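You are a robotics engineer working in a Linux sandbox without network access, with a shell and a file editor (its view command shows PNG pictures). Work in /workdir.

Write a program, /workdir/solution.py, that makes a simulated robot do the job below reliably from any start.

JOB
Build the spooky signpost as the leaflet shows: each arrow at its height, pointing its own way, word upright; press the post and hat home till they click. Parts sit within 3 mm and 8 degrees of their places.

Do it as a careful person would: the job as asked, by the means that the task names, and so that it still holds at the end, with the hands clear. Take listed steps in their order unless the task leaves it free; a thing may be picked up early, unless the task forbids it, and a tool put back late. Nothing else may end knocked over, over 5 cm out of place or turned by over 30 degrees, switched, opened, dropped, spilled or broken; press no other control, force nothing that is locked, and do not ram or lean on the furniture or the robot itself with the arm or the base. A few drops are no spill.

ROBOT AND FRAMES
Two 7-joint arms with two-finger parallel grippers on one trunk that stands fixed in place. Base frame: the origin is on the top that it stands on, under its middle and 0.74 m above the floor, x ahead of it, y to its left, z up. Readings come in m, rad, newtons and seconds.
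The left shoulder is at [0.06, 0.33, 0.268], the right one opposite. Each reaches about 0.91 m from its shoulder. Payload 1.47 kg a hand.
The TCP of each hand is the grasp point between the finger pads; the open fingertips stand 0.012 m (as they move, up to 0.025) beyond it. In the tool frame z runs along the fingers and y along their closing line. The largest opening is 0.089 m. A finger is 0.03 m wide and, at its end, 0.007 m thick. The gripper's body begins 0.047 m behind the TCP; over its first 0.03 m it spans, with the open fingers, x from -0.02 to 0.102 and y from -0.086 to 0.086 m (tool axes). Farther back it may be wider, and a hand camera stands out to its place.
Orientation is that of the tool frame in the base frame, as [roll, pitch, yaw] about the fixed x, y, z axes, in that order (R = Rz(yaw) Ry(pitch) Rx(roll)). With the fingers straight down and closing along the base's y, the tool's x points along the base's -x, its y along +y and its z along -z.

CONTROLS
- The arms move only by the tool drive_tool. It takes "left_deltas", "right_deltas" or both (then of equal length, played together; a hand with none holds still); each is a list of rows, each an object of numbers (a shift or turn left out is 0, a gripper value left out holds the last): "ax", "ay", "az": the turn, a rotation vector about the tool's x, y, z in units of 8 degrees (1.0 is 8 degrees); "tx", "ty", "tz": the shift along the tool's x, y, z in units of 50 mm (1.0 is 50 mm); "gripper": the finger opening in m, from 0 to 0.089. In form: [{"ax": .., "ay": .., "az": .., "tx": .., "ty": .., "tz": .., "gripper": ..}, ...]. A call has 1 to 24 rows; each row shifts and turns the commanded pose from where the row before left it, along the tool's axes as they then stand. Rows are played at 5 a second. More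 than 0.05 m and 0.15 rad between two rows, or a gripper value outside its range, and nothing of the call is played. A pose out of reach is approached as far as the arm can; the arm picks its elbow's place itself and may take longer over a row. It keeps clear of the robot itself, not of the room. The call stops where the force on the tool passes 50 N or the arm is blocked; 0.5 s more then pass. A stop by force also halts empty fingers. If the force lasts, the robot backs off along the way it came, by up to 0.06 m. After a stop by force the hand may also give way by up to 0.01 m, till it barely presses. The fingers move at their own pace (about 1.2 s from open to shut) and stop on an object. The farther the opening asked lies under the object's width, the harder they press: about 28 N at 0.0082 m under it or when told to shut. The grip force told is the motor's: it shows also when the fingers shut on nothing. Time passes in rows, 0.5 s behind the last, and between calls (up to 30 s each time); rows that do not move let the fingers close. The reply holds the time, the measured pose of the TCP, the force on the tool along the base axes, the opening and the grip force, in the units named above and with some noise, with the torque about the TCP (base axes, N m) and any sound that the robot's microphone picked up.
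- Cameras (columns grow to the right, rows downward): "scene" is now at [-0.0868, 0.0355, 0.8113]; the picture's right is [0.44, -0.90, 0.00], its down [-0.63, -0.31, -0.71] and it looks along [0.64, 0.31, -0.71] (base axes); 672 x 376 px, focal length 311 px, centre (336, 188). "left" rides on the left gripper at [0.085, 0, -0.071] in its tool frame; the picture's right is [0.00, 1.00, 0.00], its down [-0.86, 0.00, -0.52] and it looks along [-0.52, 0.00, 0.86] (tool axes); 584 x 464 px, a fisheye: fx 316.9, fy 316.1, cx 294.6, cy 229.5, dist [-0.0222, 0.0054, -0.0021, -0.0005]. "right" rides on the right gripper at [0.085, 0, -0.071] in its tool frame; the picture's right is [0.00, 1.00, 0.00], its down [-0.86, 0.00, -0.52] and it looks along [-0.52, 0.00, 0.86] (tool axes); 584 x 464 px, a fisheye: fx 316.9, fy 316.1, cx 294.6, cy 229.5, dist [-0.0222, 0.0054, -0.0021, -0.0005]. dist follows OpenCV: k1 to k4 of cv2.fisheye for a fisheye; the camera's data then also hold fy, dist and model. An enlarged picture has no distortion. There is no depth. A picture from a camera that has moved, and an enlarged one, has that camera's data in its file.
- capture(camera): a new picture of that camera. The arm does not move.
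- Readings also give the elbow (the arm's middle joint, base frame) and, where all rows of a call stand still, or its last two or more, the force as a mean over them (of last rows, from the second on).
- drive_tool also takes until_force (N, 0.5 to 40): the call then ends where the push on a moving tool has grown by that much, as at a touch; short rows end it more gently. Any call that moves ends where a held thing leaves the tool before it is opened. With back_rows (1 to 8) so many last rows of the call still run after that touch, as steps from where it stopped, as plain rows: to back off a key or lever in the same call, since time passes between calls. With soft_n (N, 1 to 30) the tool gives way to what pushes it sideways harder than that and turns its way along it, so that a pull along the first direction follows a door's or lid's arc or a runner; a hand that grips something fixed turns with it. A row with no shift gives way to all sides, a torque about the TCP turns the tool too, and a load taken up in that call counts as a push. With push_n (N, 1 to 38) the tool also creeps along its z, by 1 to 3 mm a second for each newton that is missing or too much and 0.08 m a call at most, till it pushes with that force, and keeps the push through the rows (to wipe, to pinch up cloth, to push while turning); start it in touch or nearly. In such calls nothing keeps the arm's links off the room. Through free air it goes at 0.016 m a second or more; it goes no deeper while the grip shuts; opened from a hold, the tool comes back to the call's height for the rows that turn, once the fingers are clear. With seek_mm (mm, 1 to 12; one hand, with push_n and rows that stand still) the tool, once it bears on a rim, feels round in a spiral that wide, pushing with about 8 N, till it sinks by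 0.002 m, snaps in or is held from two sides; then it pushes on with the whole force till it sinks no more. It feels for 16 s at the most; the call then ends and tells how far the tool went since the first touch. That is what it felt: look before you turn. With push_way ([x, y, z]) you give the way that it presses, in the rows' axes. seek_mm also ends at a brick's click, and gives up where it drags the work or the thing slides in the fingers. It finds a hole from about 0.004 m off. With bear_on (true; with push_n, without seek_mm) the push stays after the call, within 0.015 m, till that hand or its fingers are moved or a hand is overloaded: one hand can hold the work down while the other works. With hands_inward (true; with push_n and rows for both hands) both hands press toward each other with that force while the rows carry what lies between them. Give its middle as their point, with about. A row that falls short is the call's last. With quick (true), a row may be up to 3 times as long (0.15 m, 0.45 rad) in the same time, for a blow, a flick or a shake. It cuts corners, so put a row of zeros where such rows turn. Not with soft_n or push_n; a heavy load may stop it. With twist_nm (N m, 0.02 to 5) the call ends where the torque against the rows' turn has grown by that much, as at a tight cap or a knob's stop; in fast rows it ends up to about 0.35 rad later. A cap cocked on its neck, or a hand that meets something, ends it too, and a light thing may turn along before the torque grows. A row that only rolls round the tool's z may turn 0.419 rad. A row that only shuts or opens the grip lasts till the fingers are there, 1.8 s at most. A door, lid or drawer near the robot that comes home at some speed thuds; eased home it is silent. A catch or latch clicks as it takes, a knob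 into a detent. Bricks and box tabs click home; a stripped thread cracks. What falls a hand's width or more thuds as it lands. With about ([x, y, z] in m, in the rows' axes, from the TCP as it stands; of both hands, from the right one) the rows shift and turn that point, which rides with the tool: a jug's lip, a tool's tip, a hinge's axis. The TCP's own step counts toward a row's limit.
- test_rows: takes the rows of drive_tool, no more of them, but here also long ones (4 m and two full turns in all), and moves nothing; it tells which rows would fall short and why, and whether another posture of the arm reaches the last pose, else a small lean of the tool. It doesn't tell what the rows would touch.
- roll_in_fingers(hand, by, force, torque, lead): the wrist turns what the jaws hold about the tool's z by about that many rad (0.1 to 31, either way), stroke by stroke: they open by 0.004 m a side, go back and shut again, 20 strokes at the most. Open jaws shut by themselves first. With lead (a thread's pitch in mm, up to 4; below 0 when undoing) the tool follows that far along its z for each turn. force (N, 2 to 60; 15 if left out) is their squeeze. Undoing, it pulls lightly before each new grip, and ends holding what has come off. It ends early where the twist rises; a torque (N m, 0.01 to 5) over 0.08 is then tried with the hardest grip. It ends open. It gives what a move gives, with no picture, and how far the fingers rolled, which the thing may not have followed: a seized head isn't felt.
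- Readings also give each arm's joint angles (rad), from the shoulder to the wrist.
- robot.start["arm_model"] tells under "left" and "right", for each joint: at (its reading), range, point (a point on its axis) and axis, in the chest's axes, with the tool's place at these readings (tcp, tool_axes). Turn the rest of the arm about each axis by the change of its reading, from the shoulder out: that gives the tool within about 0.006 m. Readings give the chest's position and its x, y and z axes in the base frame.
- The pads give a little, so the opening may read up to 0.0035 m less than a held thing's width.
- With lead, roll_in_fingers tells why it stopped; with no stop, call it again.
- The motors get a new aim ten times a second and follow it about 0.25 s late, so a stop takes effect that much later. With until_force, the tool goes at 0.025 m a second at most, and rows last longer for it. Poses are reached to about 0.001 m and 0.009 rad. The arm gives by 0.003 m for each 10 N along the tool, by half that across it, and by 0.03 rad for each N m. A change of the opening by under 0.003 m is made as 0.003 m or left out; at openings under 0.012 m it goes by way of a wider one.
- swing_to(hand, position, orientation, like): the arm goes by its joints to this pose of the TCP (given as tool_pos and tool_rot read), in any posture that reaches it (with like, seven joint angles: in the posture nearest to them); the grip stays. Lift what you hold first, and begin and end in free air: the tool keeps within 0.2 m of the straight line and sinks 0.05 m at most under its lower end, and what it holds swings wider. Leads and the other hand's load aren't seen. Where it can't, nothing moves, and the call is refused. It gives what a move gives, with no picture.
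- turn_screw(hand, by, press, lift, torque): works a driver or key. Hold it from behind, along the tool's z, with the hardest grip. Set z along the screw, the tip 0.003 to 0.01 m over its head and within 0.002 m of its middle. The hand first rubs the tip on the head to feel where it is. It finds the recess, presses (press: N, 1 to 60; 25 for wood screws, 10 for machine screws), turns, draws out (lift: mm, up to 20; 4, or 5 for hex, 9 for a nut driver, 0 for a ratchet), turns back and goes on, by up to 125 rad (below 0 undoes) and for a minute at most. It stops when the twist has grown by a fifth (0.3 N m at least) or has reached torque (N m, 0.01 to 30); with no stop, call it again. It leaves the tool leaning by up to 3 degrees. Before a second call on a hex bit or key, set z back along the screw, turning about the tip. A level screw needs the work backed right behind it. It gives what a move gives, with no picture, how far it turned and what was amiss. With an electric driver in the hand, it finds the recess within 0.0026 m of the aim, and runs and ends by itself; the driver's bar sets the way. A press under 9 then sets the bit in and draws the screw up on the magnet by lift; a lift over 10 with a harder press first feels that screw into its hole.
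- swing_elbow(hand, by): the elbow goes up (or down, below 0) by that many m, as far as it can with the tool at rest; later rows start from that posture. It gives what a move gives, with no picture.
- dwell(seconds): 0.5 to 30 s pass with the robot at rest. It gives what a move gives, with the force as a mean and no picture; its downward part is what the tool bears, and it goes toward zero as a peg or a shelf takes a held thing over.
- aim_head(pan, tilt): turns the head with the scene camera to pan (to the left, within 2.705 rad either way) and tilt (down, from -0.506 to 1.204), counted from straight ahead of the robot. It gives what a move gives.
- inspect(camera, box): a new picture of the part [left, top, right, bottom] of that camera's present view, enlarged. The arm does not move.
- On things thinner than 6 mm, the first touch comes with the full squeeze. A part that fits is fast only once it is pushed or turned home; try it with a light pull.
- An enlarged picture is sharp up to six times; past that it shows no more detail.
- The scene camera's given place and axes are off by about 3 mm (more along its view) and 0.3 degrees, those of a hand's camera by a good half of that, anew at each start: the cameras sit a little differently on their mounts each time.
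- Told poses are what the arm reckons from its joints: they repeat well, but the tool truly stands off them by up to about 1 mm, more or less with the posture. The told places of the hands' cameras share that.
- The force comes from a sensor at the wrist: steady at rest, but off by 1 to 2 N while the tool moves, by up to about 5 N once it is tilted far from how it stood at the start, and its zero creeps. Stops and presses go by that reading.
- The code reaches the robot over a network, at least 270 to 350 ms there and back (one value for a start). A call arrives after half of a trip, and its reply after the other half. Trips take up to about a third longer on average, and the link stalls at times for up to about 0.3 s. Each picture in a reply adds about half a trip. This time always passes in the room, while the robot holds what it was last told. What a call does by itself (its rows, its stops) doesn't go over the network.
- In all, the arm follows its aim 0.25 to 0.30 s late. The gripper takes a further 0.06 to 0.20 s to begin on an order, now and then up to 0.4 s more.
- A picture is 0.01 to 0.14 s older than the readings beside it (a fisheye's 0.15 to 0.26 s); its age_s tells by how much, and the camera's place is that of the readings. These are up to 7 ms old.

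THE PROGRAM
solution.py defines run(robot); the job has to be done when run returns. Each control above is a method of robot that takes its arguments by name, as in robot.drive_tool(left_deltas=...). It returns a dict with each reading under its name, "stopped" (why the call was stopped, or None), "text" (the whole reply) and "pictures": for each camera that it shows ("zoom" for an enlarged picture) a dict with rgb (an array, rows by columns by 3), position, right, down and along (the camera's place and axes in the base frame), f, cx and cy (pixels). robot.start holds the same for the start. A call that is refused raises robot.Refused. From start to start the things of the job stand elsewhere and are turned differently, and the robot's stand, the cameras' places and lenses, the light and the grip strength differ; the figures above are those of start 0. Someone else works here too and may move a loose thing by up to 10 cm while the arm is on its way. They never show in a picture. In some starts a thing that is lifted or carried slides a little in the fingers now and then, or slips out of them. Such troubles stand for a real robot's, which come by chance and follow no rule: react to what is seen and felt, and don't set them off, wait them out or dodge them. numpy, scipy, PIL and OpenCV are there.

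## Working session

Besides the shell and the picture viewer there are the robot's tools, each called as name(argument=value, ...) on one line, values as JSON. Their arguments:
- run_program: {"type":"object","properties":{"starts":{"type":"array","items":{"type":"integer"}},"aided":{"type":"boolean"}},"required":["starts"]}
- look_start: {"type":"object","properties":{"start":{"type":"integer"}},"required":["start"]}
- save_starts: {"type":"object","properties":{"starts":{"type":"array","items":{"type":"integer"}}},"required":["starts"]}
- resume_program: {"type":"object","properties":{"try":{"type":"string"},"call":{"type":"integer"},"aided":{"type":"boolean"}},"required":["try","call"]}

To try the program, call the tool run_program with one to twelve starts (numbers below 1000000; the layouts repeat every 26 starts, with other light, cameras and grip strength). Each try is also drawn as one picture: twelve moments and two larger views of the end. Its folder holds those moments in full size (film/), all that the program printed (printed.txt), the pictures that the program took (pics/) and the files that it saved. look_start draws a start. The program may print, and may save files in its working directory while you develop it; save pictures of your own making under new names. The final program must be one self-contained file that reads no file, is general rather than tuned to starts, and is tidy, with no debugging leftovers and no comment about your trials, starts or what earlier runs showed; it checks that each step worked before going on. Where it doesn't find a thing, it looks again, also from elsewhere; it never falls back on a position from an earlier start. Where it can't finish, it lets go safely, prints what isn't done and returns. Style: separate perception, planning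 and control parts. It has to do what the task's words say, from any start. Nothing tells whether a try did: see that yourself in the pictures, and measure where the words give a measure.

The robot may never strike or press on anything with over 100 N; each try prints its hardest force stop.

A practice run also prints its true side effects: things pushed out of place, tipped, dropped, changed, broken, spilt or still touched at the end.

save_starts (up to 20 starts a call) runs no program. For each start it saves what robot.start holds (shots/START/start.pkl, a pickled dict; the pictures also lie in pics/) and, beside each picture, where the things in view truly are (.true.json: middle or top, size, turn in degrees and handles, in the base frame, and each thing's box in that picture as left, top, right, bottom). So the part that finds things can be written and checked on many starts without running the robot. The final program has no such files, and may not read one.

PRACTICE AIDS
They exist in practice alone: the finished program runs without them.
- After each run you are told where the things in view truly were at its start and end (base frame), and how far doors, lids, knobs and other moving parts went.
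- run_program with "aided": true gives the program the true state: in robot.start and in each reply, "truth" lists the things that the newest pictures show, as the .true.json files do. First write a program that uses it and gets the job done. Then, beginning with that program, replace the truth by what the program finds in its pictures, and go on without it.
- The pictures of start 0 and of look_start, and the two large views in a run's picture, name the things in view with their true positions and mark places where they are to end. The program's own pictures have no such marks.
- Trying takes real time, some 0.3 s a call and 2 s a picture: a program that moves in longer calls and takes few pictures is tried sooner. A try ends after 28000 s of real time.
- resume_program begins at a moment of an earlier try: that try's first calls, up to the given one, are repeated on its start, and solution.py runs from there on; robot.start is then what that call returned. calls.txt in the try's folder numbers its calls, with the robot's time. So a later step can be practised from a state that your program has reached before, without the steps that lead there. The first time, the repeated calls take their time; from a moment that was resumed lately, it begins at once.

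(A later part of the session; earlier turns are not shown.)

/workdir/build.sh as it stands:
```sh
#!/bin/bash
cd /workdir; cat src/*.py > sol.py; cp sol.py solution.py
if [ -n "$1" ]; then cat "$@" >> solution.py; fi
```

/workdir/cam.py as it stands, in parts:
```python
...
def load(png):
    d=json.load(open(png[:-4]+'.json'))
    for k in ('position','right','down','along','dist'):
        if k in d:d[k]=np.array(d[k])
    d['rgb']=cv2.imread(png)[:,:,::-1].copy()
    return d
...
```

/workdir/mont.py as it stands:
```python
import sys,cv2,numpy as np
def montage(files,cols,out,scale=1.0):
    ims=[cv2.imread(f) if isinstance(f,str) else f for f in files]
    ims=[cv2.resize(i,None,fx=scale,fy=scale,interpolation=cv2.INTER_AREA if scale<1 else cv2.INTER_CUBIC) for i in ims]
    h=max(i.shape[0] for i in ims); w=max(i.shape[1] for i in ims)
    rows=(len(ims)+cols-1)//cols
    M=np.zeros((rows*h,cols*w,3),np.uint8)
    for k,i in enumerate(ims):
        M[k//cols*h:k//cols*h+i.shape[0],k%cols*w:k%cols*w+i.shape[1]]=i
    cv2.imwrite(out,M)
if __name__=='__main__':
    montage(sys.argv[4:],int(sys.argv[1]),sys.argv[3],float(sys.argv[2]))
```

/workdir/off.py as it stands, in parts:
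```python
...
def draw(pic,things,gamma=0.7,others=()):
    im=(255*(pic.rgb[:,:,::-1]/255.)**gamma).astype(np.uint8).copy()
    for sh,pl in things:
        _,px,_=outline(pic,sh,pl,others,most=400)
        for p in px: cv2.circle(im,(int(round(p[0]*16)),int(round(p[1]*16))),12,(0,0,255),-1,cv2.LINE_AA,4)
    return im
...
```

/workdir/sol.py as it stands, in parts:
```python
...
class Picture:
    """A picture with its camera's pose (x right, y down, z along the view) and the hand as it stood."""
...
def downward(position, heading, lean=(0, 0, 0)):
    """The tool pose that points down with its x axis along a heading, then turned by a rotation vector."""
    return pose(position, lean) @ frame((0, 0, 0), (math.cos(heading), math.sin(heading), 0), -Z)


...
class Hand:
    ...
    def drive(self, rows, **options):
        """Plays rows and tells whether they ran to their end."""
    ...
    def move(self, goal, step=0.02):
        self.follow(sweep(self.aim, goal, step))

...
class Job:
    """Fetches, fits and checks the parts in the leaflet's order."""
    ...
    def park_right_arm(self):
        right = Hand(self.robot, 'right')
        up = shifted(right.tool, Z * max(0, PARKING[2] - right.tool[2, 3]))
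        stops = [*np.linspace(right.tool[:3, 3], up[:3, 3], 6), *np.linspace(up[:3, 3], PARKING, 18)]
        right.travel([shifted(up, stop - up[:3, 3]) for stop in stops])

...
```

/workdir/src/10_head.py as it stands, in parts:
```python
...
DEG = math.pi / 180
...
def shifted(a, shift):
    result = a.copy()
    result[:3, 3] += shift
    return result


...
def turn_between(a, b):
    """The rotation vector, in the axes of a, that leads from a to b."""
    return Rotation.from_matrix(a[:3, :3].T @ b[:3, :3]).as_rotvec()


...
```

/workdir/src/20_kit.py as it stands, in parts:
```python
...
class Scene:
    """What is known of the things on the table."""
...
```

```bash
cd /workdir; grep -v "picture #" runs/017_start52/log.txt | cut -c1-200 | head -150
```

```text
   6.7 c2   drive 1 {} pos [400.1 420.7 298.4] F [0.1 0.1 0. ] w 88.7  
  10.5 c4 find_board 0.76 [540.  420.4   0. ] ypr[50.2  0.  -0. ]  (3.2s)
  15.5 c5    swing_to q [-0.16, -0.03, 0.37, 1.66, -0.21, 1.65, 2.13] wall v 0.363  off [ 0.3 -0.1 -0.2]
  22.2 c14 find moss 0.77[545.4 420.8  20.5] (0.3s)
  22.2 c14   locate in note_loose_parts 0.77 [409.8 376.6   6. ] ypr[50.2  0.   0.2] ERR[ 0.   0.4 -0. ] tilt 0.2/0.0
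  22.2 c14 find white 0.84[591.4 286.9  18.3] (0.5s)
  22.2 c14 find green 0.87[409. 292.  16.] (0.6s)
  22.2 c14 find tan 0.90[619.  384.6  11. ] 0.84[591.9 178.   11.9] 0.82[486.6 162.4   9.3] (1.2s)
  22.2 c14 find purple 0.78[699.7 487.4  16. ] (0.9s)
  22.2 c14 find orange 0.86[508.6 240.7  16. ] (1.7s)
  22.2 c14 find yellow 0.95[684.2 586.8  19.7] (1.2s)
  22.2 c14 find black 0.68[711.2 320.4  32. ] (0.8s)
  48.6 c21    swing_to q [-0.32, 0.18, 0.17, 2.17, -0.22, 0.75, 1.19] wall v 0.366  off [-0.4  0.1 -0.2]
  53.7 c25 calibrate mount [ 2.  -1.8  3. ] ypr[-0.1 -0.1 -0.2] base 0.80 ERR[-0.5 -0.6 -0.5] tilt 0.1/0.0 (0.3s)
  53.7 c25 ===== post
  55.8 c26   drive 1 {} pos [545.1 421.2 123.9] F [ 0.2  0.5 -0.2] w 88.7  
  59.3 c28 locate_loose 0.75 [409.8 374.5   6. ] ypr[49.9  0.3 -0.2] ERR[-0.1 -1.  -0. ] tilt 0.3/0.0 (0.1s)
  59.3 c28 choose_pick w12 open 28 tilt 0 cost 0.0 inpart [  0.    0.  166.6] ypr[180.   0. 180.] (0.4s)
  61.9 c29    swing_to q [-0.59, -0.59, 0.2, 2.49, 0.21, 1.21, 1.87] wall v 0.465  off [-0.1 -0.5  0.1]
  66.8 c31    swing_to q [-0.49, -0.53, 0.2, 2.48, 0.16, 1.16, 0.34] wall v 0.466  off [-0.5  0.1 -0.3]
  71.9 c33    swing_to q [-0.4, -0.46, 0.18, 2.45, 0.12, 1.13, -1.19] wall v 0.462  off [ 0.2 -0.4  0.2]
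  75.0 c35 look_again True [409.9 374.5   6.1] ypr[50.   0.3 -0.2] ERR[-0.1 -1.   0.1] tilt 0.4/0.0 (0.1s)
  75.0 c35 choose_pick w12 open 28 tilt 0 cost 0.0 inpart [  0.    0.  166.6] ypr[180.   0. 180.] (0.3s)
  78.2 c36   drive 1 {} pos [409.8 376.5 227.4] F [ 0.2  0.2 -0.4] w 28.3  
  79.6 c37    swing_to q [-0.38, -0.4, 0.22, 2.43, 0.1, 1.11, -2.49] wall v 0.451  off [ 0.1  0.1 -0.1]
  85.3 c40   drive 11 {'until_force': 5.0} pos [409.8 374.8 174.9] F [ 0.  -0.2 -0.2] w 28.3  
  92.6 c45   drive 1 {} pos [410.4 375.5 173. ] F [-0.4  0.7 -0.1] w 12.0  
  94.9 c46 fetch None (1.3s)
  96.0 c48 locate_held 0.72 change [ 0.5 -0.7 -0. ] ypr[ 0.1 -0.1 -0.1] ERR[-0.9 -1.4  1.2] tilt 0.6/0.0 (0.1s)
  96.0 c48 plan_delivery final True slide 0 tilt 0 (0.4s)
 102.0 c51 locate_held 0.91 change [ 1.4 -0.2 -1.7] ypr[ 0.  -0.5 -0.1] ERR[-0.2 -1.6 -0.1] tilt 0.8/1.0 (0.1s)
 102.0 c52   locate in look_at_mouth group 0.95 shift[-0.1  0.4  0. ] turn -0.06
 112.8 c58   drive 12 {'until_force': 4} pos [544.4 419.7 196.1] F [-0.5  0.1  0.4] w 12.0 STOP stopped in row 8 (left hand): the force on the tool changed by as much as was asked; the commanded pose 
 130.3 c59   drive 6 {'push_n': 14, 'push_way': [-0.0, -0.01, 1.0], 'seek_mm': 4} pos [544.8 420.2 194. ] F [-0.6 -0.4  6.6] w 12.0  
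 130.3 c59      ["left joints allow a turn about the tool's z of: [2.094, -3.84]", 'the left tool went since the first touch: [-0.0005, 0.0003, -0.0021]']
 147.7 c60   drive 6 {'push_n': 20, 'push_way': [-0.01, -0.0, 1.0], 'seek_mm': 4} pos [544.8 420.8 175.9] F [ 0.  -0.2  0.6] w 12.0 STOP stopped in row 6 (left hand): it sank and bears again, or is he
 147.7 c60      ["left joints allow a turn about the tool's z of: [2.269, -3.84]", 'the left tool went since the first touch: [-0.0001, 0.0007, -0.0183]', 'heard: snap', 'stopped in row 6 (left hand):
 147.7 c60 lower True at [ 0.4  1.4 -6.4] slide 0 (0.1s)
 149.0 c61   drive 1 {} pos [544.4 421.1 175.6] F [-0.5  0.1 -0.5] w 20.7  
 149.0 c61 deliver True (0.9s)
 151.3 c62   drive 1 {} pos [544.5 421.1 175.7] F [-0.3  0.1 -0.4] w 88.7  
 153.7 c64   locate in look_at_signpost group 0.88 shift[0.6 0.5 0. ] turn -0.02
 153.7 c65   locate in look_at_seat 0.96 [544.9 420.3  14.2] ypr[49.9 -0.2 -0.1] ERR[-0.4 -0.8  0.2] tilt 0.2/0.0
 153.7 c65 look_at_seat [-0.1  0.2  0.2] ypr[-0.3 -0.2 -0.1]ERR[-0.4 -0.8  0.2] tilt 0.2/0.0 (0.3s)
 153.7 c65 check True (0.3s)
 153.7 c65 ===== pumpkin
 156.4 c66   drive 1 {} pos [612.8 300.4 257.3] F [-0.2  0.7 -0.6] w 88.7  
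 159.2 c68 locate_loose 0.98 [589.3 286.4   6.1] ypr[58.5 -0.1 -0.2] ERR[-0.7 -1.5 -0.6] tilt 0.2/0.0 (0.2s)
 159.2 c68 choose_pick w27 open 43 tilt 0 cost 0.6 inpart [10.  0. 28.] ypr[180.   0. 180.] (0.5s)
 163.4 c70 look_again True [589.4 286.4   6.2] ypr[61.  -0.1 -0.2] ERR[-0.7 -1.6 -0.4] tilt 0.3/0.0 (0.1s)
 163.4 c70 choose_pick w27 open 43 tilt 0 cost 0.6 inpart [10.  0. 28.] ypr[180.   0. 180.] (0.5s)
 166.6 c71   drive 1 {} pos [593.9 295.3  88.9] F [-0.4 -0.2 -0.3] w 42.4  
 168.0 c72    swing_to q [-0.26, 0.41, 0.35, 1.96, -0.19, 0.81, -1.92] wall v 0.304  off [-0.4  0.4 -0.2]
 178.0 c78   drive 11 {'until_force': 5.0} pos [594.4 295.   36.5] F [-0.4  0.3 -0.1] w 42.4  
 185.8 c83   drive 1 {} pos [593.7 295.4  34.4] F [-0.9  0.4  0. ] w 26.4  
 187.9 c84 fetch None (1.5s)
 189.0 c86 locate_held 0.94 change [ 0.6 -0.3  0.1] ypr[-0.  -0.1 -0. ] ERR[-1.  -1.2 -0.1] tilt 0.6/1.0 (0.2s)
 189.0 c86 plan_delivery final True slide 0 tilt 0 (2.2s)
 200.7 c90 locate_held 0.94 change [ 0. -0.  0.] ypr[-0.  -0.1 -0. ] ERR[-0.7 -1.1  0. ] tilt 0.4/0.0 (0.2s)
 200.7 c91   locate in look_at_mouth group 0.90 shift[-0.8 -0.4 -0. ] turn 0.14
 208.9 c95   drive 8 {'until_force': 4} pos [593.  440.8  56.3] F [0.1 0.2 0.5] w 26.4  
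 208.9 c95 lower True at [ 0.1 -0.3  0.5] slide 0 (0.0s)
 210.4 c96   drive 1 {} pos [593.  441.   55.2] F [-0.5 -0.1  0. ] w 35.2  
 210.4 c96 deliver True (3.4s)
 216.2 c98   drive 1 {} pos [593.7 440.2 159.3] F [-0.6 -0.1 -0.3] w 88.7  
 219.7 c100   locate in look_at_signpost group 0.84 shift[ 0.9 -0.4  0. ] turn -0.22
 219.7 c101   locate in look_at_seat 0.94 [587.9 433.3  28.1] ypr[50.5 -0.8 -0.1] ERR[ 0.8 -0.8 -0.5] tilt 0.8/0.0
 219.7 c101 look_at_seat [0.1 0.2 0.1] ypr[ 0.5 -0.8 -0.1]ERR[ 0.8 -0.8 -0.5] tilt 0.8/0.0 (0.5s)
 219.7 c101 check True (0.5s)
 219.7 c101 ===== green arrow
 222.3 c102   drive 1 {} pos [473.9 299.  257.2] F [-0.2 -0.2 -0.5] w 88.7  
 224.8 c104 locate_loose 0.94 [386.6 266.    5.8] ypr[49.2 -0.6 -0.3] ERR[-0.4 -1.4  0.1] tilt 0.6/0.0 (0.1s)
 224.8 c104 choose_pick w5 open 21 tilt 1 cost 1.3 inpart [46.   0.  26.1] ypr[180.   0. 180.] (0.7s)
 228.2 c106 look_again True [386.6 266.1   5.4] ypr[49.3 -0.4 -0.9] ERR[-0.4 -1.2 -0.4] tilt 0.9/0.0 (0.1s)
 228.2 c106 choose_pick w5 open 21 tilt 1 cost 1.7 inpart [46.   0.  28.9] ypr[180.   0. 180.] (0.2s)
 231.3 c107   drive 1 {} pos [415.  300.3  87.3] F [-0.6 -0.2 -0.7] w 21.3  
 241.4 c113   drive 11 {'until_force': 5.0} pos [416.2 300.9  36.9] F [-0.2 -0.3 -0.4] w 21.3  
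 248.7 c118   drive 1 {} pos [416.  301.4  34.3] F [-0.5  0.4 -0.5] w 4.7  
 250.9 c119 fetch None (1.3s)
 252.1 c121 locate_held 0.92 change [ 0.2 -0.4  1.2] ypr[-0.2  0.1 -0.2] ERR[-1.2 -1.4  0.6] tilt 1.0/0.0 (0.1s)
 252.1 c121 plan_delivery final True slide 15 tilt 0 (0.8s)
 264.3 c126 locate_held 0.88 change [-0. -0.  0.] ypr[0.1 0.1 0. ] ERR[ 0.2 -1.7  0.2] tilt 0.4/1.0 (0.1s)
 264.3 c127   locate in look_at_mouth group 0.82 shift[-1.3  0.   0. ] turn -0.02
 275.8 c133   drive 12 {'until_force': 4} pos [515.  385.  207.7] F [0.7 1.8 0. ] w 4.7  
 280.7 c134   drive 19 {'until_force': 5.0} pos [515.7 384.9 115.4] F [1.3 2.8 1.7] w 4.7  
 280.7 c134 lower True at [ 1.4  0.7 15.6] slide 15 (0.0s)
 283.1 c135   drive 1 {} pos [515.6 384.9 115.2] F [-0.4 -0.1 -0.4] w 14.1  
 283.1 c135 deliver True (1.6s)
 288.0 c137   drive 1 {} pos [514.7 383.1 163.4] F [-0.4  0.1 -0.3] w 88.3  
 289.7 c138    swing_to q [-0.36, 0.04, 0.25, 2.2, -0.02, 0.9, 0.77] wall v 0.385  off [ 0.  -0.3  0.4]
 293.2 c140   locate in look_at_signpost group 0.67 shift[-0.2 -0.5  0. ] turn 0.07
 293.2 c141   locate in look_at_seat 0.95 [544.2 418.9  72.1] ypr[-130.5    1.2    0.3] ERR[-1.  -1.   0.4] tilt 1.3/2.0
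 293.2 c141 look_at_seat [-0.6  0.7 -0.1] ypr[-0.4  1.   0.2]ERR[-1.  -1.   0.4] tilt 1.3/2.0 (0.4s)
 293.2 c141 check True (0.4s)
 293.2 c141 ===== first ring
 295.8 c142   drive 1 {} pos [543.8 558.7 257.2] F [-0.7  0.2 -0.2] w 88.3  
 297.4 c143    swing_to q [-0.8, 0.41, 0.26, 1.44, 0.26, 1.53, 0.98] wall v 0.421  off [0.3 0.4 0.3]
 302.8 c146 locate_loose 0.99 [617.5 383.5   6. ] ypr[-0.   0.1 -0.3] ERR[ 0.5 -0.5  0. ] tilt 0.3/0.0 (0.1s)
 302.8 c146 choose_pick w27 open 43 tilt 0 cost 0.9 inpart [ 0.   0.  26.1] ypr[180.   0. 180.] (0.6s)
 317.2 c150    swing_to q [-0.39, 0.45, 0.33, 1.81, -0.18, 0.92, -0.77] wall v 0.327  off [-0.1  0.1 -0.6]
 318.6 c152 look_again True [616.9 383.1   6.2] ypr[-0.   0.2  0.5] ERR[-0.1 -0.9  0.2] tilt 0.6/0.0 (0.1s)
 318.6 c152 choose_pick w27 open 43 tilt 1 cost 0.9 inpart [ 0.   0.  26.1] ypr[180.   0. 180.] (0.5s)
 321.7 c153   drive 1 {} pos [617.9 383.8  87.5] F [-0.3 -0.4 -0.6] w 43.1  
 328.9 c157   drive 11 {'until_force': 5.0} pos [617.1 382.8  33.7] F [-0.4  0.2 -0.5] w 43.1  
 336.7 c162   drive 1 {} pos [616.2 382.6  32.8] F [-0.4  0.  -0.3] w 26.4  
 338.8 c163 fetch None (2.6s)
 340.0 c165 locate_held 0.91 change [-0.5 -0.3 -0.3] ypr[0.  0.3 0.1] ERR[-0.4 -2.2  0.2] tilt 0.1/1.0 (0.2s)
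 340.0 c165 plan_delivery final True slide 40 tilt 0 (0.7s)
 351.5 c170 locate_held 0.93 change [ 0.5 -0.  -0.1] ypr[-0.   0.4 -0.4] ERR[ 0.4 -1.6  0.4] tilt 0.5/1.0 (0.2s)
 351.5 c171   locate in look_at_mouth group 0.59 shift[ 1.  -0.3  0. ] turn 0.12
 362.6 c177   drive 12 {'until_force': 4} pos [544.3 419.  214.2] F [-0.4  1.9  0.1] w 25.3 STOP stopped in row 10 (left hand): the force on the tool changed by as much as was asked; the commanded pos
 364.2 c178 lower False at [ -0.5   0.  114.7] slide 40 (0.0s)
 364.2 c178 plan_delivery final True slide 40 tilt 1 (0.8s)
 368.2 c181 locate_held 0.92 change [ 0.1 -0.  -0.1] ypr[-0.   0.2 -0.1] ERR[ 0.8 -1.4 -0.1] tilt 0.4/1.0 (0.2s)
 368.2 c182   locate in look_at_mouth group 0.78 shift[-0.8 -0.1  0. ] turn -0.16
 379.1 c188   drive 12 {'until_force': 4} pos [544.3 419.5 212.6] F [ 1.5  1.6 -1.8] w 25.3 STOP stopped in row 9 (left hand): the force on the tool changed by as much as was asked; the commanded pose
 380.9 c189 lower False at [ -0.2   0.1 116.5] slide 40 (0.0s)
 380.9 c189 plan_delivery final True slide 40 tilt 1 (0.8s)
 384.9 c192 locate_held 0.92 change [ 0.1 -0.  -0.1] ypr[-0.   0.1 -0. ] ERR[-0.2 -1.8 -0.3] tilt 0.2/1.0 (0.1s)
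 384.9 c193   locate in look_at_mouth group 0.89 shift[0.2 0.7 0. ] turn 0.44
 396.3 c199   drive 12 {'until_force': 4} pos [543.8 419.4 212.4] F [ 1.4  0.9 -1.6] w 25.3 STOP stopped in row 11 (left hand): the force on the tool changed by as much as was asked; the commanded pos
 398.1 c200 lower False at [ -1.1  -0.1 116. ] slide 40 (0.0s)
 398.1 c200 plan_delivery final True slide 40 tilt 1 (0.7s)
 401.5 c203 locate_held 0.93 change [ 0. -0. -0.] ypr[ 0.  0. -0.] ERR[ 0.1 -1.4  0.4] tilt 0.2/0.0 (0.1s)
 401.5 c204   locate in look_at_mouth group 0.87 shift[-0.3 -0.   0. ] turn 0.14
 413.1 c210   drive 12 {'until_force': 4} pos [543.8 419.3 207.6] F [2.4 1.2 0. ] w 25.3  
 416.1 c211   drive 10 {'until_force': 5.0} pos [544.1 419.3 159.6] F [0.8 3.5 1.1] w 25.3  
 416.1 c211 lower True at [ 0.3  0.4 40.7] slide 40 (0.0s)
 417.4 c212   drive 1 {} pos [544.  418.2 159.6] F [-0.1  0.4 -0.3] w 34.4  
 417.4 c212 deliver True (5.0s)
 420.7 c214   drive 1 {} pos [543.6 417.2 168.3] F [ 0.2  0.5 -0.3] w 88.7  
 427.8 c217   locate in look_at_signpost group 0.79 shift[ 0.9 -0.3  0. ] turn -0.44
 427.8 c218   locate in look_at_seat 0.97 [544.3 419.1  92.5] ypr[50.  -2.3 -0.3] ERR[ 0.1 -1.   0.5] tilt 2.3/2.0
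 427.8 c218 look_at_seat [0.1 0.1 0.4] ypr[ 0.  -2.1 -0.2]ERR[ 0.1 -1.   0.5] tilt 2.3/2.0 (0.4s)
 427.8 c218 check True (0.4s)
 427.8 c218 ===== purple arrow
 430.5 c219   drive 1 {} pos [445.6 320.4 258.7] F [ 0.1  0.2 -0.7] w 88.7  
 435.5 c221    swing_to q [-0.33, 0.62, 0.22, 1.3, -0.22, 1.2, -1.91] wall v 0.306  off [0.6 0.  0.1]
 437.2 c223 locate_loose 0.95 [675.7 459.3   6. ] ypr[50.1 -0.3 -0.2] ERR[-0.6 -1.7  0.2] tilt 0.4/0.0 (0.1s)
 437.2 c223 choose_pick w24 open 40 tilt 0 cost 0.4 inpart [ 0.   0.  26.3] ypr[  0.   0. 180.] (0.2s)
 443.0 c225    swing_to q [-0.33, 0.68, 0.18, 1.46, -0.18, 0.99, -0.3] wall v 0.304  off [ 0.3 -0.4  0. ]
 446.0 c227 look_again True [675.9 459.5   6. ] ypr[49.9 -0.9 -0.1] ERR[-0.4 -1.7  0.5] tilt 0.9/0.0 (0.1s)
 446.0 c227 choose_pick w24 open 40 tilt 1 cost 0.4 inpart [ 0.   0.  26.3] ypr[  0.   0. 180.] (0.2s)
 449.1 c228   drive 1 {} pos [674.8 460.2  87.9] F [-0.2  0.7 -0.4] w 40.1  
 450.5 c229    swing_to q [-0.35, 0.69, 0.19, 1.49, -0.14, 0.97, 0.75] wall v 0.306  off [-0.1 -0.3 -0.4]
 456.3 c232   drive 11 {'until_force': 5.0} pos [675.5 459.1  34.5] F [-0.3  0.3 -0.4] w 40.1  
 463.5 c237   drive 1 {} pos [675.5 459.2  32.8] F [-0.1  0.1 -0.4] w 23.9  
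 465.6 c238 fetch None (0.9s)
 466.8 c240 locate_held 0.86 change [ 1.6  0.3 -0.4] ypr[-0.   0.6  0.1] ERR[ 0.3 -0.8  0.3] tilt 0.4/1.0 (0.3s)
 466.8 c240 plan_delivery final True slide 30 tilt 1 (0.7s)
```

```bash
cd /workdir && grep -v -e "picture #" -e swing_to -e "drive 1 {}" -e choose_pick -e "look_at_seat \[" -e "^ *[0-9.]* c[0-9]* \(fetch\|deliver\|check\)" runs/017_start52/log.txt | sed 's/ the force on the tool changed.*//' | cut -c1-170 | sed -n '92,230p'
```

```text
 491.9 c255 locate_held 0.87 change [ 0. -0.  0.] ypr[-0. -0. -0.] ERR[-0.1 -2.4  1. ] tilt 0.1/1.0 (0.1s)
 491.9 c256   locate in look_at_mouth group 0.82 shift[-0.1  0.  -0. ] turn 0.14
 503.2 c262   drive 12 {'until_force': 4} pos [543.4 420.6 213.2] F [1.4 0.9 0.2] w 23.9 STOP stopped in row 11 (left hand):
 505.0 c263 lower False at [ -0.9   0.2 105. ] slide 30 (0.0s)
 505.0 c263 plan_delivery final True slide 30 tilt 1 (0.7s)
 508.2 c266 locate_held 0.87 change [-0.4 -0.1 -0.8] ypr[-0.   3.1 -0.4] ERR[-0.5 -1.7  1.3] tilt 3.2/5.0 (0.1s)
 508.2 c267   locate in look_at_mouth group 0.83 shift[-0.1  0.2  0. ] turn -0.07
 508.2 c267 plan_delivery final True slide 25 tilt 3 (0.7s)
 512.8 c270 locate_held 0.85 change [ 0.  0. -0.] ypr[ 0.   0.  -0.1] ERR[ 0.  -2.   1.1] tilt 0.4/2.0 (0.1s)
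 512.8 c271   locate in look_at_mouth group 0.84 shift[-0.   0.2  0. ] turn -0.01
 524.0 c277   drive 12 {'until_force': 4} pos [541.9 421.1 213.9] F [1.2 1.  0. ] w 23.9 STOP stopped in row 11 (left hand):
 525.8 c278 lower False at [  0.1  -0.3 105.3] slide 25 (0.0s)
 525.8 c278 plan_delivery final True slide 25 tilt 3 (0.7s)
 529.1 c281 locate_held 0.84 change [ 0. -0.  0.] ypr[-0.   0.1 -0. ] ERR[-0.3 -1.6  0.9] tilt 0.4/2.0 (0.1s)
 529.1 c282   locate in look_at_mouth group 0.80 shift[-0.  -0.3  0. ] turn -0.06
 540.3 c288   drive 12 {'until_force': 4} pos [542.  420.9 213.1] F [ 0.7  1.3 -0.8] w 23.9 STOP stopped in row 12 (left hand):
 542.0 c289 lower False at [ -0.4  -0.4 105.1] slide 25 (0.0s)
 542.0 c289 plan_delivery final True slide 25 tilt 3 (0.7s)
 545.1 c292 locate_held 0.82 change [-0.  0.  0.] ypr[-0.   0.1  0. ] ERR[-0.2 -1.5  1. ] tilt 0.1/2.0 (0.1s)
 545.1 c293   locate in look_at_mouth group 0.81 shift[-0.   0.3  0. ] turn 0.01
 556.6 c299   drive 12 {'until_force': 4} pos [541.6 421.  208.4] F [2.2 1.4 1. ] w 23.9  
 559.9 c300   drive 11 {'until_force': 5.0} pos [541.6 421.  156.3] F [2.4 1.3 1.2] w 23.9  
 559.9 c300 lower True at [ 0.5  0.1 26.8] slide 25 (0.0s)
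 571.5 c306   locate in look_at_signpost group 0.69 shift[ 0.3 -0.8  0. ] turn -0.43
 571.5 c307   locate in look_at_seat 0.91 [543.3 418.6 103.4] ypr[-39.5   1.7   1.5] ERR[-0.5 -1.4  1.4] tilt 2.3/2.0
 571.5 c307 ===== second ring
 577.2 c310 locate_loose 0.99 [589.7 177.7   6.2] ypr[ 0.  -0.3 -0. ] ERR[-0.4 -1.3  0.2] tilt 0.3/0.0 (0.3s)
 585.4 c313 look_again True [590.  177.3   6.2] ypr[0.  0.5 0.1] ERR[ 0.1 -1.7  0.2] tilt 0.6/0.0 (0.1s)
 599.8 c321   drive 11 {'until_force': 5.0} pos [590.6 177.2  34.1] F [-0.4  0.7 -0.5] w 43.1  
 606.9 c326 locate_held 0.93 change [-2.1 -0.4  0. ] ypr[ 0.  -0.1 -0.2] ERR[ 0.1 -1.7  0. ] tilt 0.5/0.0 (0.2s)
 606.9 c326 plan_delivery final True slide 10 tilt 0 (0.6s)
 611.0 c327   drive 13 {} pos [585.8 202.1 228.4] F [-0.1  0.7  0. ] w 18.4 STOP stopped in row 7 (left hand): the held thing left the tool; the commanded pose is now the
 620.4 c332   locate in look_at_signpost group 0.55 shift[-1.1 -0.3 -0. ] turn 0.15
 620.4 c333   locate in look_at_seat 0.16 [542.8 418.2 123.5] ypr[49.9 -0.4  0.6] ERR[-1.2 -2.8 31.5] tilt 0.7/0.0
 620.4 c333   locate in look_at_seat 0.30 [544.8 416.3 196.2] ypr[49.9  0.   1.2] ERR[  0.8  -4.8 104.2] tilt 1.2/0.0
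 633.0 c337   locate in look_at_signpost group 0.78 shift[ 1.3  0.2 -0. ] turn -0.15
 633.0 c338   locate in look_at_seat 0.13 [544.  418.3 123.1] ypr[49.7 -0.3 -0.2] ERR[-0.  -2.7 31.1] tilt 0.3/0.0
 633.0 c338   locate in look_at_seat 0.30 [547.7 421.3 196.5] ypr[49.7 -0.9  0.7] ERR[  3.7   0.2 104.5] tilt 1.1/0.0
 633.0 c338 look_at_seat None (1.3s)
 640.0 c347   locate in note_signpost group 0.76 shift[-0.6  1.4  0. ] turn 0.11
 640.0 c347 find tan 0.85[574.7 172.7  11. ] 0.79[486.4 164.5   9.7] (0.9s)
 640.0 c347 find orange 0.86[507.9 242.2  16. ] (1.6s)
 640.0 c347 find yellow 0.95[682.9 587.8  16. ] (1.1s)
 640.0 c347 find black 0.85[708.6 320.7  33.5] (0.7s)
 652.6 c349 locate_loose 0.99 [573.8 170.5   6. ] ypr[ 0.  -0.1  0.5] ERR[-0.2 -1.6 -0. ] tilt 0.5/0.0 (0.1s)
 658.9 c352 look_again True [574.  170.5   5.9] ypr[ 0.  -0.8  0.4] ERR[-0.1 -1.5 -0.1] tilt 0.9/0.0 (0.1s)
 671.9 c359   drive 11 {'until_force': 5.0} pos [573.6 170.6  34.7] F [-0.6  0.2 -0.2] w 43.1  
 683.0 c367 locate_held 0.94 change [-0.3 -0.3  0.2] ypr[ 0.  -1.4  0. ] ERR[-0.8 -1.8 -0.8] tilt 0.6/0.0 (0.2s)
 683.0 c367 plan_delivery final True slide 5 tilt 1 (0.5s)
 694.2 c372 locate_held 0.94 change [-0.1 -0.   0.2] ypr[ 0.  -0.1 -0.1] ERR[-0.6 -0.7 -0.3] tilt 0.2/0.0 (0.1s)
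 694.2 c373   locate in look_at_mouth group 0.89 shift[ 0.  -0.8 -0. ] turn -0.06
 706.0 c379   drive 12 {'until_force': 4} pos [543.4 419.3 207.5] F [1.7 1.6 1.2] w 24.9  
 709.1 c380   drive 11 {'until_force': 5.0} pos [543.3 419.6 155. ] F [2.2 1.8 1.6] w 24.9  
 709.1 c380 lower True at [-0.2 -0.4  5.9] slide 5 (0.0s)
 716.7 c385   locate in look_at_signpost group 0.68 shift[ 0.1 -0.4  0. ] turn -0.01
 716.7 c386   locate in look_at_seat 0.98 [543.  418.8 122.4] ypr[49.8 -1.   1.7] ERR[ 0.  -1.3  0.4] tilt 2.0/2.0
 716.7 c386 ===== orange arrow
 721.9 c389 locate_loose 0.97 [516.4 207.9   6.2] ypr[105.8   0.1  -0.7] ERR[ 0.1 -1.4  0.1] tilt 0.8/0.0 (0.1s)
 732.6 c393 look_again True [516.5 208.    5.9] ypr[105.7   0.2  -0.4] ERR[ 0.3 -1.4 -0.2] tilt 0.4/0.0 (0.1s)
 745.4 c400   drive 11 {'until_force': 5.0} pos [516.1 207.8  34.4] F [-0.8  0.9 -0.3] w 39.1  
 754.4 c407 locate_held 0.85 change [1.6 0.5 0.3] ypr[-0.  -0.5  0.7] ERR[-0.1 -0.9  0. ] tilt 0.6/0.0 (0.1s)
 754.4 c407 plan_delivery final True slide 5 tilt 1 (1.1s)
 764.8 c412 locate_held 0.84 change [ 0. -0.  0.] ypr[ 0. -0.  0.] ERR[ 0.1 -1.1  0.7] tilt 0.2/0.0 (0.1s)
 764.8 c413   locate in look_at_mouth group 0.66 shift[0.3 0.4 0. ] turn 0.09
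 776.3 c419   drive 12 {'until_force': 4} pos [543.3 418.5 206.2] F [-1.8  3.   1. ] w 23.9  
 779.1 c420   drive 9 {'until_force': 5.0} pos [543.  418.1 163.7] F [-0.2  4.   2. ] w 23.9  
 779.1 c420 lower True at [0.1 0.4 5.6] slide 5 (0.0s)
 789.0 c425   locate in look_at_signpost group 0.55 shift[-1.4 -1.1  0. ] turn -0.02
 789.0 c426   locate in look_at_seat 0.95 [543.3 417.7 132.2] ypr[50.   2.2 -0.5] ERR[-0.7 -1.9 -0.1] tilt 2.3/2.0
 789.0 c426 ===== third ring
 801.1 c432 locate_loose 0.98 [486.8 163.9   4.9] ypr[ -1.8 -12.9  16.4] ERR[ 0.7 -1.5  0.6] tilt 20.7/21.0 (0.2s)
 804.0 c434 look_again True [486.3 163.5   4.2] ypr[ -1.7 -12.6  15.9] ERR[ 0.2 -1.9 -0.2] tilt 20.2/21.0 (0.1s)
 812.9 c438   drive 11 {'until_force': 5.0} pos [482.8 158.2  33.2] F [-1.1  0.7  0. ] w 43.1  
 823.9 c446 locate_held 0.93 change [-1.5 -0.3 -0.3] ypr[ 0.  -0.7 -0.1] ERR[-0.6 -2.   0.1] tilt 19.5/20.0 (0.1s)
 823.9 c446 plan_delivery final True slide 0 tilt 9 (0.8s)
 833.7 c451 locate_held 0.94 change [-0.2 -0.1  0.1] ypr[-0.  -0.2 -0. ] ERR[ 0.3 -2.3  0.1] tilt 0.3/1.0 (0.1s)
 833.7 c452   locate in look_at_mouth group 0.83 shift[ 0.2 -0.1  0. ] turn -0.07
 845.3 c458   drive 12 {'until_force': 4} pos [544.6 418.4 209.1] F [1.7 2.2 1.5] w 25.3  
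 847.4 c459   drive 6 {'until_force': 5.0} pos [544.6 418.7 180.9] F [1.6 1.5 1.4] w 25.3  
 847.4 c459 lower True at [0.4 0.8 1.6] slide 0 (0.0s)
 859.9 c466   locate in look_at_signpost group 0.67 shift[-0.3  0.1 -0. ] turn 0.08
 859.9 c467   locate in look_at_seat 0.94 [542.8 417.6 152.4] ypr[49.8  2.2 -0.5] ERR[-0.1 -1.2  0.4] tilt 2.3/2.0
 859.9 c467 ===== yellow arrow
 865.3 c470 locate_loose 0.96 [713.3 571.2   6. ] ypr[155.   -0.    0.5] ERR[ 0.5 -1.4 -0. ] tilt 0.5/0.0 (0.2s)
 872.3 c473 look_again True [713.3 571.1   6. ] ypr[155.1   0.3   0.2] ERR[ 0.5 -1.5 -0.1] tilt 0.4/0.0 (0.1s)
 882.6 c478   drive 11 {'until_force': 5.0} pos [712.7 572.1  34. ] F [-0.9  0.5 -0.5] w 39.1  
 893.1 c486 locate_held 0.87 change [ 0.3 -0.4  0.4] ypr[ 0.5  0.5 -0.2] ERR[-0.3 -2.1 -0.7] tilt 0.5/0.0 (0.1s)
 893.1 c486 plan_delivery final True slide 5 tilt 0 (1.5s)
 903.4 c491 locate_held 0.88 change [-0.   0.1  0.1] ypr[ 0.1 -0.9  0.6] ERR[-0.1 -1.4 -0.5] tilt 0.8/0.0 (0.1s)
 903.4 c492   locate in look_at_mouth group 0.62 shift[ 0.1 -0.3 -0. ] turn -0.08
 910.5 c495   drive 12 {'until_force': 4} pos [542.8 418.2 212.2] F [0.  1.1 0.3] w 23.9 STOP stopped in row 10 (left hand):
 912.2 c496 lower False at [ 0.2  0.  45.2] slide 5 (0.0s)
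 912.2 c496 plan_delivery final True slide 5 tilt 1 (1.6s)
 916.5 c499 locate_held 0.88 change [ 0.2 -0.  -0.2] ypr[-0.  -0.5 -0. ] ERR[-0.7 -1.7 -0. ] tilt 0.7/1.0 (0.1s)
 916.5 c500   locate in look_at_mouth group 0.66 shift[ 0.   0.5 -0. ] turn -0.12
 926.3 c505   drive 12 {'until_force': 4} pos [542.5 418.4 212.4] F [ 0.6  1.2 -0.1] w 23.9 STOP stopped in row 10 (left hand):
 928.1 c506 lower False at [-0.2  0.2 45.2] slide 5 (0.0s)
 928.1 c506 plan_delivery final True slide 5 tilt 1 (1.6s)
 932.3 c509 locate_held 0.87 change [-0.1  0.   0.1] ypr[-0.1  0.2  0. ] ERR[-0.4 -1.6  0.3] tilt 0.5/1.0 (0.1s)
 932.3 c510   locate in look_at_mouth group 0.77 shift[0.5 0.4 0. ] turn -0.06
 944.1 c516   drive 12 {'until_force': 4} pos [543.2 418.8 206. ] F [-0.4  0.7 -0.2] w 23.9  
 945.6 c517   drive 3 {'until_force': 5.0} pos [543.  418.7 193.4] F [1.7 1.8 1.2] w 23.9  
 945.6 c517 lower True at [0.6 0.8 5.4] slide 5 (0.0s)
 955.2 c522   locate in look_at_signpost group 0.69 shift[ 0.5 -0.5 -0. ] turn 0.10
 955.2 c523   locate in look_at_seat 0.90 [543.4 417.9 162.4] ypr[140.    2.2  -0.9] ERR[ 0.1 -1.2  0. ] tilt 2.4/2.0
 955.2 c523 ===== hat
 961.4 c526 locate_loose 0.33 [710.5 298.6  23.6] ypr[-48.7  84.1 178. ] ERR[ 65.7 -23.6 -11.1] tilt 95.9/0.0 (0.5s)
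 966.0 c534   locate in note_signpost group 0.65 shift[-0.8  0.7  0. ] turn 0.20
 966.0 c534 find black 0.87[627.  340.5  32. ] (0.4s)
 974.4 c536 locate_loose 0.93 [626.7 339.5   6.1] ypr[-0.  -0.1  0.4] ERR[-0.3 -1.6  0.1] tilt 0.4/0.0 (0.1s)
 988.0 c541 look_again True [626.8 339.6   6.2] ypr[-0.  -0.2  0.4] ERR[-0.2 -1.6  0.2] tilt 0.4/0.0 (0.1s)
 999.0 c546   drive 11 {'until_force': 5.0} pos [629.7 329.6  35.3] F [-0.7  0.4  0. ] w 42.0  
1009.9 c554 locate_held 0.88 change [-1.5 -0.4  0.4] ypr[-0.  -2.  -0.1] ERR[ 0.3 -0.   0.6] tilt 1.6/0.0 (0.1s)
1009.9 c554 plan_delivery final True slide 0 tilt 2 (5.5s)
1028.4 c559 locate_held 0.91 change [ 0. -0. -0.] ypr[ 0. -0. -0.] ERR[-0.6 -1.2  0.5] tilt 0.5/1.0 (0.1s)
1028.4 c560   locate in look_at_mouth group 0.79 shift[ 0.6 -0.4  0. ] turn -0.19
1040.0 c566   drive 11 {'until_force': 4} pos [548.1 429.7 210.1] F [ 0.5  0.8 -0.9] w 25.3 STOP stopped in row 11 (left hand):
1042.1 c567   drive 6 {'push_n': 14, 'push_way': [-0.03, 0.0, 1.0]} pos [548.8 429.7 210.1] F [-3.3  1.  14.1] w 25.3  
1042.1 c567      ["left joints allow a turn about the tool's z of: [0.873, -5.236]"]
1044.2 c568   drive 6 {'push_n': 20, 'push_way': [-0.03, 0.0, 1.0]} pos [549.3 429.8 210. ] F [-5.5  0.5 19.3] w 25.3  
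1044.2 c568      ["left joints allow a turn about the tool's z of: [0.873, -5.236]"]
1046.4 c569   drive 6 {'push_n': 26, 'push_way': [-0.03, 0.0, 1.0]} pos [550.1 429.8 210. ] F [-8.3 -0.2 26. ] w 25.3  
1046.4 c569      ["left joints allow a turn about the tool's z of: [0.873, -5.236]"]
1048.6 c570   drive 6 {'push_n': 32, 'push_way': [-0.03, 0.0, 1.0]} pos [550.5 429.9 209.9] F [-9.3 -0.1 32.8] w 25.3  
1048.6 c570      ["left joints allow a turn about the tool's z of: [0.873, -5.236]"]
1050.8 c571   drive 6 {'push_n': 38, 'push_way': [-0.03, 0.0, 1.0]} pos [550.8 430.  209.7] F [-10.4  -0.2  37.1] w 25.3  
1050.8 c571      ["left joints allow a turn about the tool's z of: [0.873, -5.236]"]
1052.9 c572   drive 6 {'push_n': 38, 'push_way': [-0.02, 0.01, 1.0]} pos [551.1 430.  209.7] F [-10.9  -0.1  38.6] w 25.3  
1052.9 c572      ["left joints allow a turn about the tool's z of: [0.873, -5.236]"]
1052.9 c572 lower True at [3.3 0.6 1.3] slide 0 (0.1s)
1064.4 c578   locate in look_at_signpost group 0.67 shift[ 1.  -0.5 -0. ] turn 0.06
1064.4 c579   locate in look_at_seat 0.92 [544.  417.8 183.6] ypr[49.7 -0.4 -0.2] ERR[-1.2 -1.2  0.6] tilt 0.4/0.0
1069.6 c582 locate_loose 0.92 [544.3 418.2 183.6] ypr[49.7 -0.4 -0.1] ERR[-0.8 -1.   0.6] tilt 0.4/0.0 (0.1s)
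1074.5 c584 look_again True [544.3 417.9 183.7] ypr[49.7 -0.2 -0.2] ERR[-0.8 -1.2  0.7] tilt 0.3/0.0 (0.1s)
1088.6 c591   drive 11 {'until_force': 5.0} pos [544.7 417.9 212.5] F [-0.9  0.5 -0.1] w 41.6  
1097.9 c598 locate_held 0.85 change [ 0.6 -0.4 -0.2] ypr[ 0.  -2.1 -0.1] ERR[ 0.1 -2.5  1.1] tilt 2.2/0.0 (0.1s)
1097.9 c598 plan_delivery final True slide 0 tilt 2 (5.1s)
1108.1 c601 locate_held 0.90 change [ 0. -0. -0.] ypr[-0.1 -1.3 -0.5] ERR[-1.4 -1.9  1.2] tilt 1.4/1.0 (0.1s)
1108.1 c602   locate in look_at_mouth group 0.11 shift[-2.5 -7.4  0. ] turn -0.02
```

View /workdir/runs/017_start52/film.png

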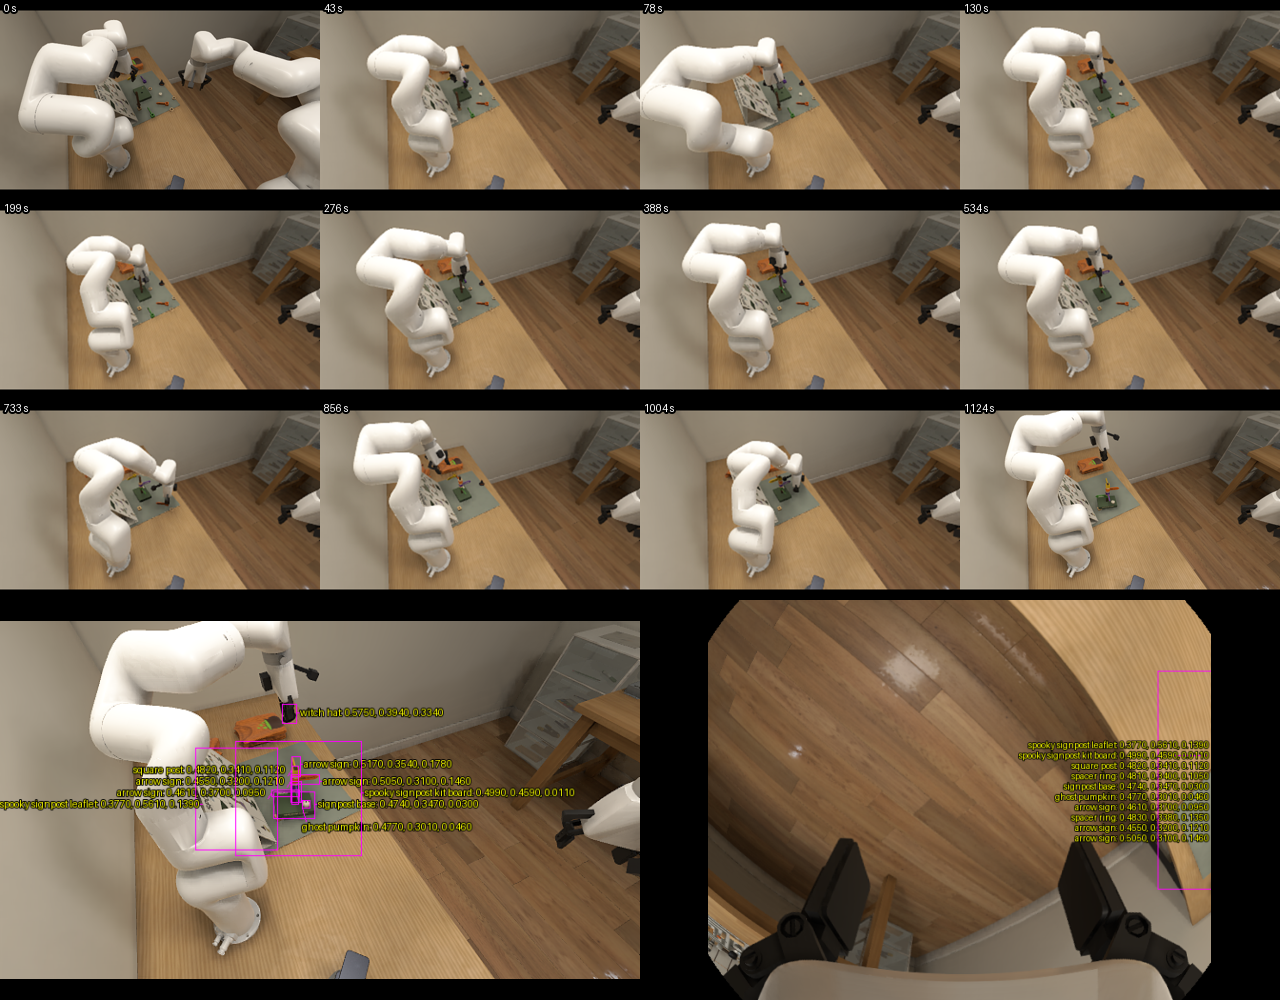

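```bash
cd /workdir && grep -n -e "picture #" -e "HEARD" runs/017_start52/log.txt | tail -22; awk '$1>1084 && $1<1112' runs/017_start52/log.txt | cut -c1-200 | head -30; cat >> off.py <<'EOF'
def pk(run,n):
    f=glob.glob(f'runs/{run:03d}_*/pk/{n:03d}.pkl')[0];d=pickle.load(open(f,'rb'))
    p=Picture(np.ascontiguousarray(cv2.imdecode(d['jpg'],1)[:,:,::-1]),d['camera'],d['lens'],d['tool'],d['opening'])
    sc=Scene();sc.board,sc.base=d['board'],d['base']
    for q,(pose_,done) in zip(sc.parts,d['parts']):q.pose,q.done=pose_,done
    p.scene,p.grip,p.truth,p.call=sc,d['grip'],d['truth'],d['call'];return p
def sheet(run,ns,cols=4,scale=.7,gamma=.7,out='v/a.png'):
    ims=[]
    for n in ns:
        im=draw(pk(run,n),[],gamma);im=cv2.resize(im,(600,600));cv2.putText(im,'#%d'%n,(5,25),0,.9,(0,0,255),2);ims.append(im)
    montage(ims,cols,out,scale)
EOF
```

```text
451: 974.4 c536 picture #120 (0.0s)
455: 988.0 c541 picture #121 (0.0s)
462:1009.9 c554 picture #122 (0.0s)
465:1028.4 c559 picture #123 (0.0s)
467:1028.4 c560 picture #124 (0.0s)
469:1040.0 c566   drive 11 {'until_force': 4} pos [548.1 429.7 210.1] F [ 0.5  0.8 -0.9] w 25.3 STOP stopped in row 11 (left hand): the force on the tool changed by as much as was asked; the commanded pose now lies on the row's line, as far along as the tool got HEARD snap
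487:1064.4 c578 picture #125 (0.0s)
489:1064.4 c579 picture #126 (0.0s)
494:1069.6 c582 picture #127 (0.0s)
497:1074.5 c584 picture #128 (0.0s)
504:1097.9 c598 picture #129 (0.0s)
507:1108.1 c601 picture #130 (0.0s)
509:1108.1 c602 picture #131 (0.0s)
511:1112.0 c603   drive 7 {} pos [446.6 319.1 258.4] F [-0.7  0.8 -0.3] w 25.3  HEARD pop
512:1112.0 c604 picture #132 (0.0s)
515:1119.6 c608 picture #133 (0.0s)
516:1119.6 c609 picture #134 (0.0s)
517:1119.6 c610 picture #135 (0.0s)
518:1119.6 c611 picture #136 (0.0s)
519:1119.6 c612 picture #137 (0.0s)
520:1119.6 c613 picture #138 (0.0s)
521:1119.6 c614 picture #139 (0.0s)
1088.6 c591   drive 11 {'until_force': 5.0} pos [544.7 417.9 212.5] F [-0.9  0.5 -0.1] w 41.6  
1094.5 c595   drive 1 {} pos [545.1 418.  211. ] F [ 1.1  2.  -0.3] w 26.0  
1096.7 c596 fetch None (2.9s)
1097.9 c598 picture #129 (0.0s)
1097.9 c598 locate_held 0.85 change [ 0.6 -0.4 -0.2] ypr[ 0.  -2.1 -0.1] ERR[ 0.1 -2.5  1.1] tilt 2.2/0.0 (0.1s)
1097.9 c598 plan_delivery final True slide 0 tilt 2 (5.1s)
1108.1 c601 picture #130 (0.0s)
1108.1 c601 locate_held 0.90 change [ 0. -0. -0.] ypr[-0.1 -1.3 -0.5] ERR[-1.4 -1.9  1.2] tilt 1.4/1.0 (0.1s)
1108.1 c602 picture #131 (0.0s)
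1108.1 c602   locate in look_at_mouth group 0.11 shift[-2.5 -7.4  0. ] turn -0.02
```

```bash
cd /workdir
cat > dev_settle.py <<'EOF'


def run(robot):
    np.set_printoptions(precision=2,suppress=True,linewidth=160)
    job=Job(robot);job.park_right_arm();h=job.hand;f=open('log.txt','w')
    def err(): return str((h.tool-h.aim)[:3,3]*1000)+('%.2f'%(np.linalg.norm(turn_between(h.tool,h.aim))/DEG))
    def go(t,tag,step=.02,wait=2):
        h.move(t,step);o=tag+' '+err()
        for _ in range(wait): h.drive([{}]*3);o+=' '+err()
        print(o,file=f,flush=True)
    h.move(downward((.45,.35,.33),0))
    for P,hd in (((.545,.42,.30),0),((.62,.25,.16),1.5)):
        G=downward(P,hd);go(G,'arrive',wait=4)
        for d in (X,-X,Y,-Y):
            h.move(shifted(G,d*.025));go(G,'from %s'%d)
            go(shifted(G,-Z*.01),'   down10',.003,0);go(shifted(G,-Z*.02),'   down20',.0015,0);go(shifted(G,-Z*.06),'   down60',.005,1)
        h.move(G)
        for k in range(1,9): go(shifted(G,Y*.0004*k),'   y+%.1f'%(.4*k),wait=0)
        for k in range(7,-1,-1): go(shifted(G,Y*.0004*k),'   y+%.1f'%(.4*k),wait=0)
EOF
./build.sh dev_settle.py
```

```text
(no output)
```

run_program(starts=[52])

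```text
start 52: the program ran to its end; ended at 201 s after 110 calls; force stops 0; side effects: none; picture: runs/018_start52/film.png
truly, at the start (base frame, m): signpost base middle [0.545, 0.42, 0.021], turned 50.0 degrees; ghost pumpkin middle [0.59, 0.287, 0.019], turned 106.0 degrees; arrow sign middle [0.409, 0.293, 0.016], turned 49.0 degrees; spacer ring middle [0.59, 0.179, 0.011], turned -32.0 degrees; arrow sign middle [0.698, 0.487, 0.016], turned 50.0 degrees; spacer ring middle [0.486, 0.164, 0.009], turned -60.0 degrees; arrow sign middle [0.507, 0.242, 0.016], turned 106.0 degrees; spacer ring middle [0.617, 0.384, 0.011], turned 126.0 degrees; arrow sign middle [0.683, 0.587, 0.016], turned 155.0 degrees; square post middle [0.41, 0.376, 0.095], turned 50.0 degrees; witch hat middle [0.709, 0.321, 0.032], turned -93.0 degrees; spooky signpost leaflet middle [0.377, 0.561, 0.139], turned 50.0 degrees; spooky signpost kit board middle [0.499, 0.459, 0.011], turned 50.0 degrees
truly, at the end (base frame, m): signpost base middle [0.545, 0.42, 0.021], turned 50.0 degrees; ghost pumpkin middle [0.59, 0.287, 0.019], turned 106.0 degrees; arrow sign middle [0.409, 0.293, 0.016], turned 49.0 degrees; spacer ring middle [0.59, 0.179, 0.011], turned -32.0 degrees; arrow sign middle [0.698, 0.487, 0.016], turned 50.0 degrees; spacer ring middle [0.486, 0.164, 0.009], turned -60.0 degrees; arrow sign middle [0.507, 0.242, 0.016], turned 106.0 degrees; spacer ring middle [0.617, 0.384, 0.011], turned 126.0 degrees; arrow sign middle [0.683, 0.587, 0.016], turned 155.0 degrees; square post middle [0.41, 0.376, 0.095], turned 50.0 degrees; witch hat middle [0.709, 0.321, 0.032], turned -93.0 degrees; spooky signpost kit board middle [0.499, 0.459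, 0.011], turned 50.0 degrees; spooky signpost leaflet middle [0.377, 0.561, 0.139], turned 50.0 degrees
```

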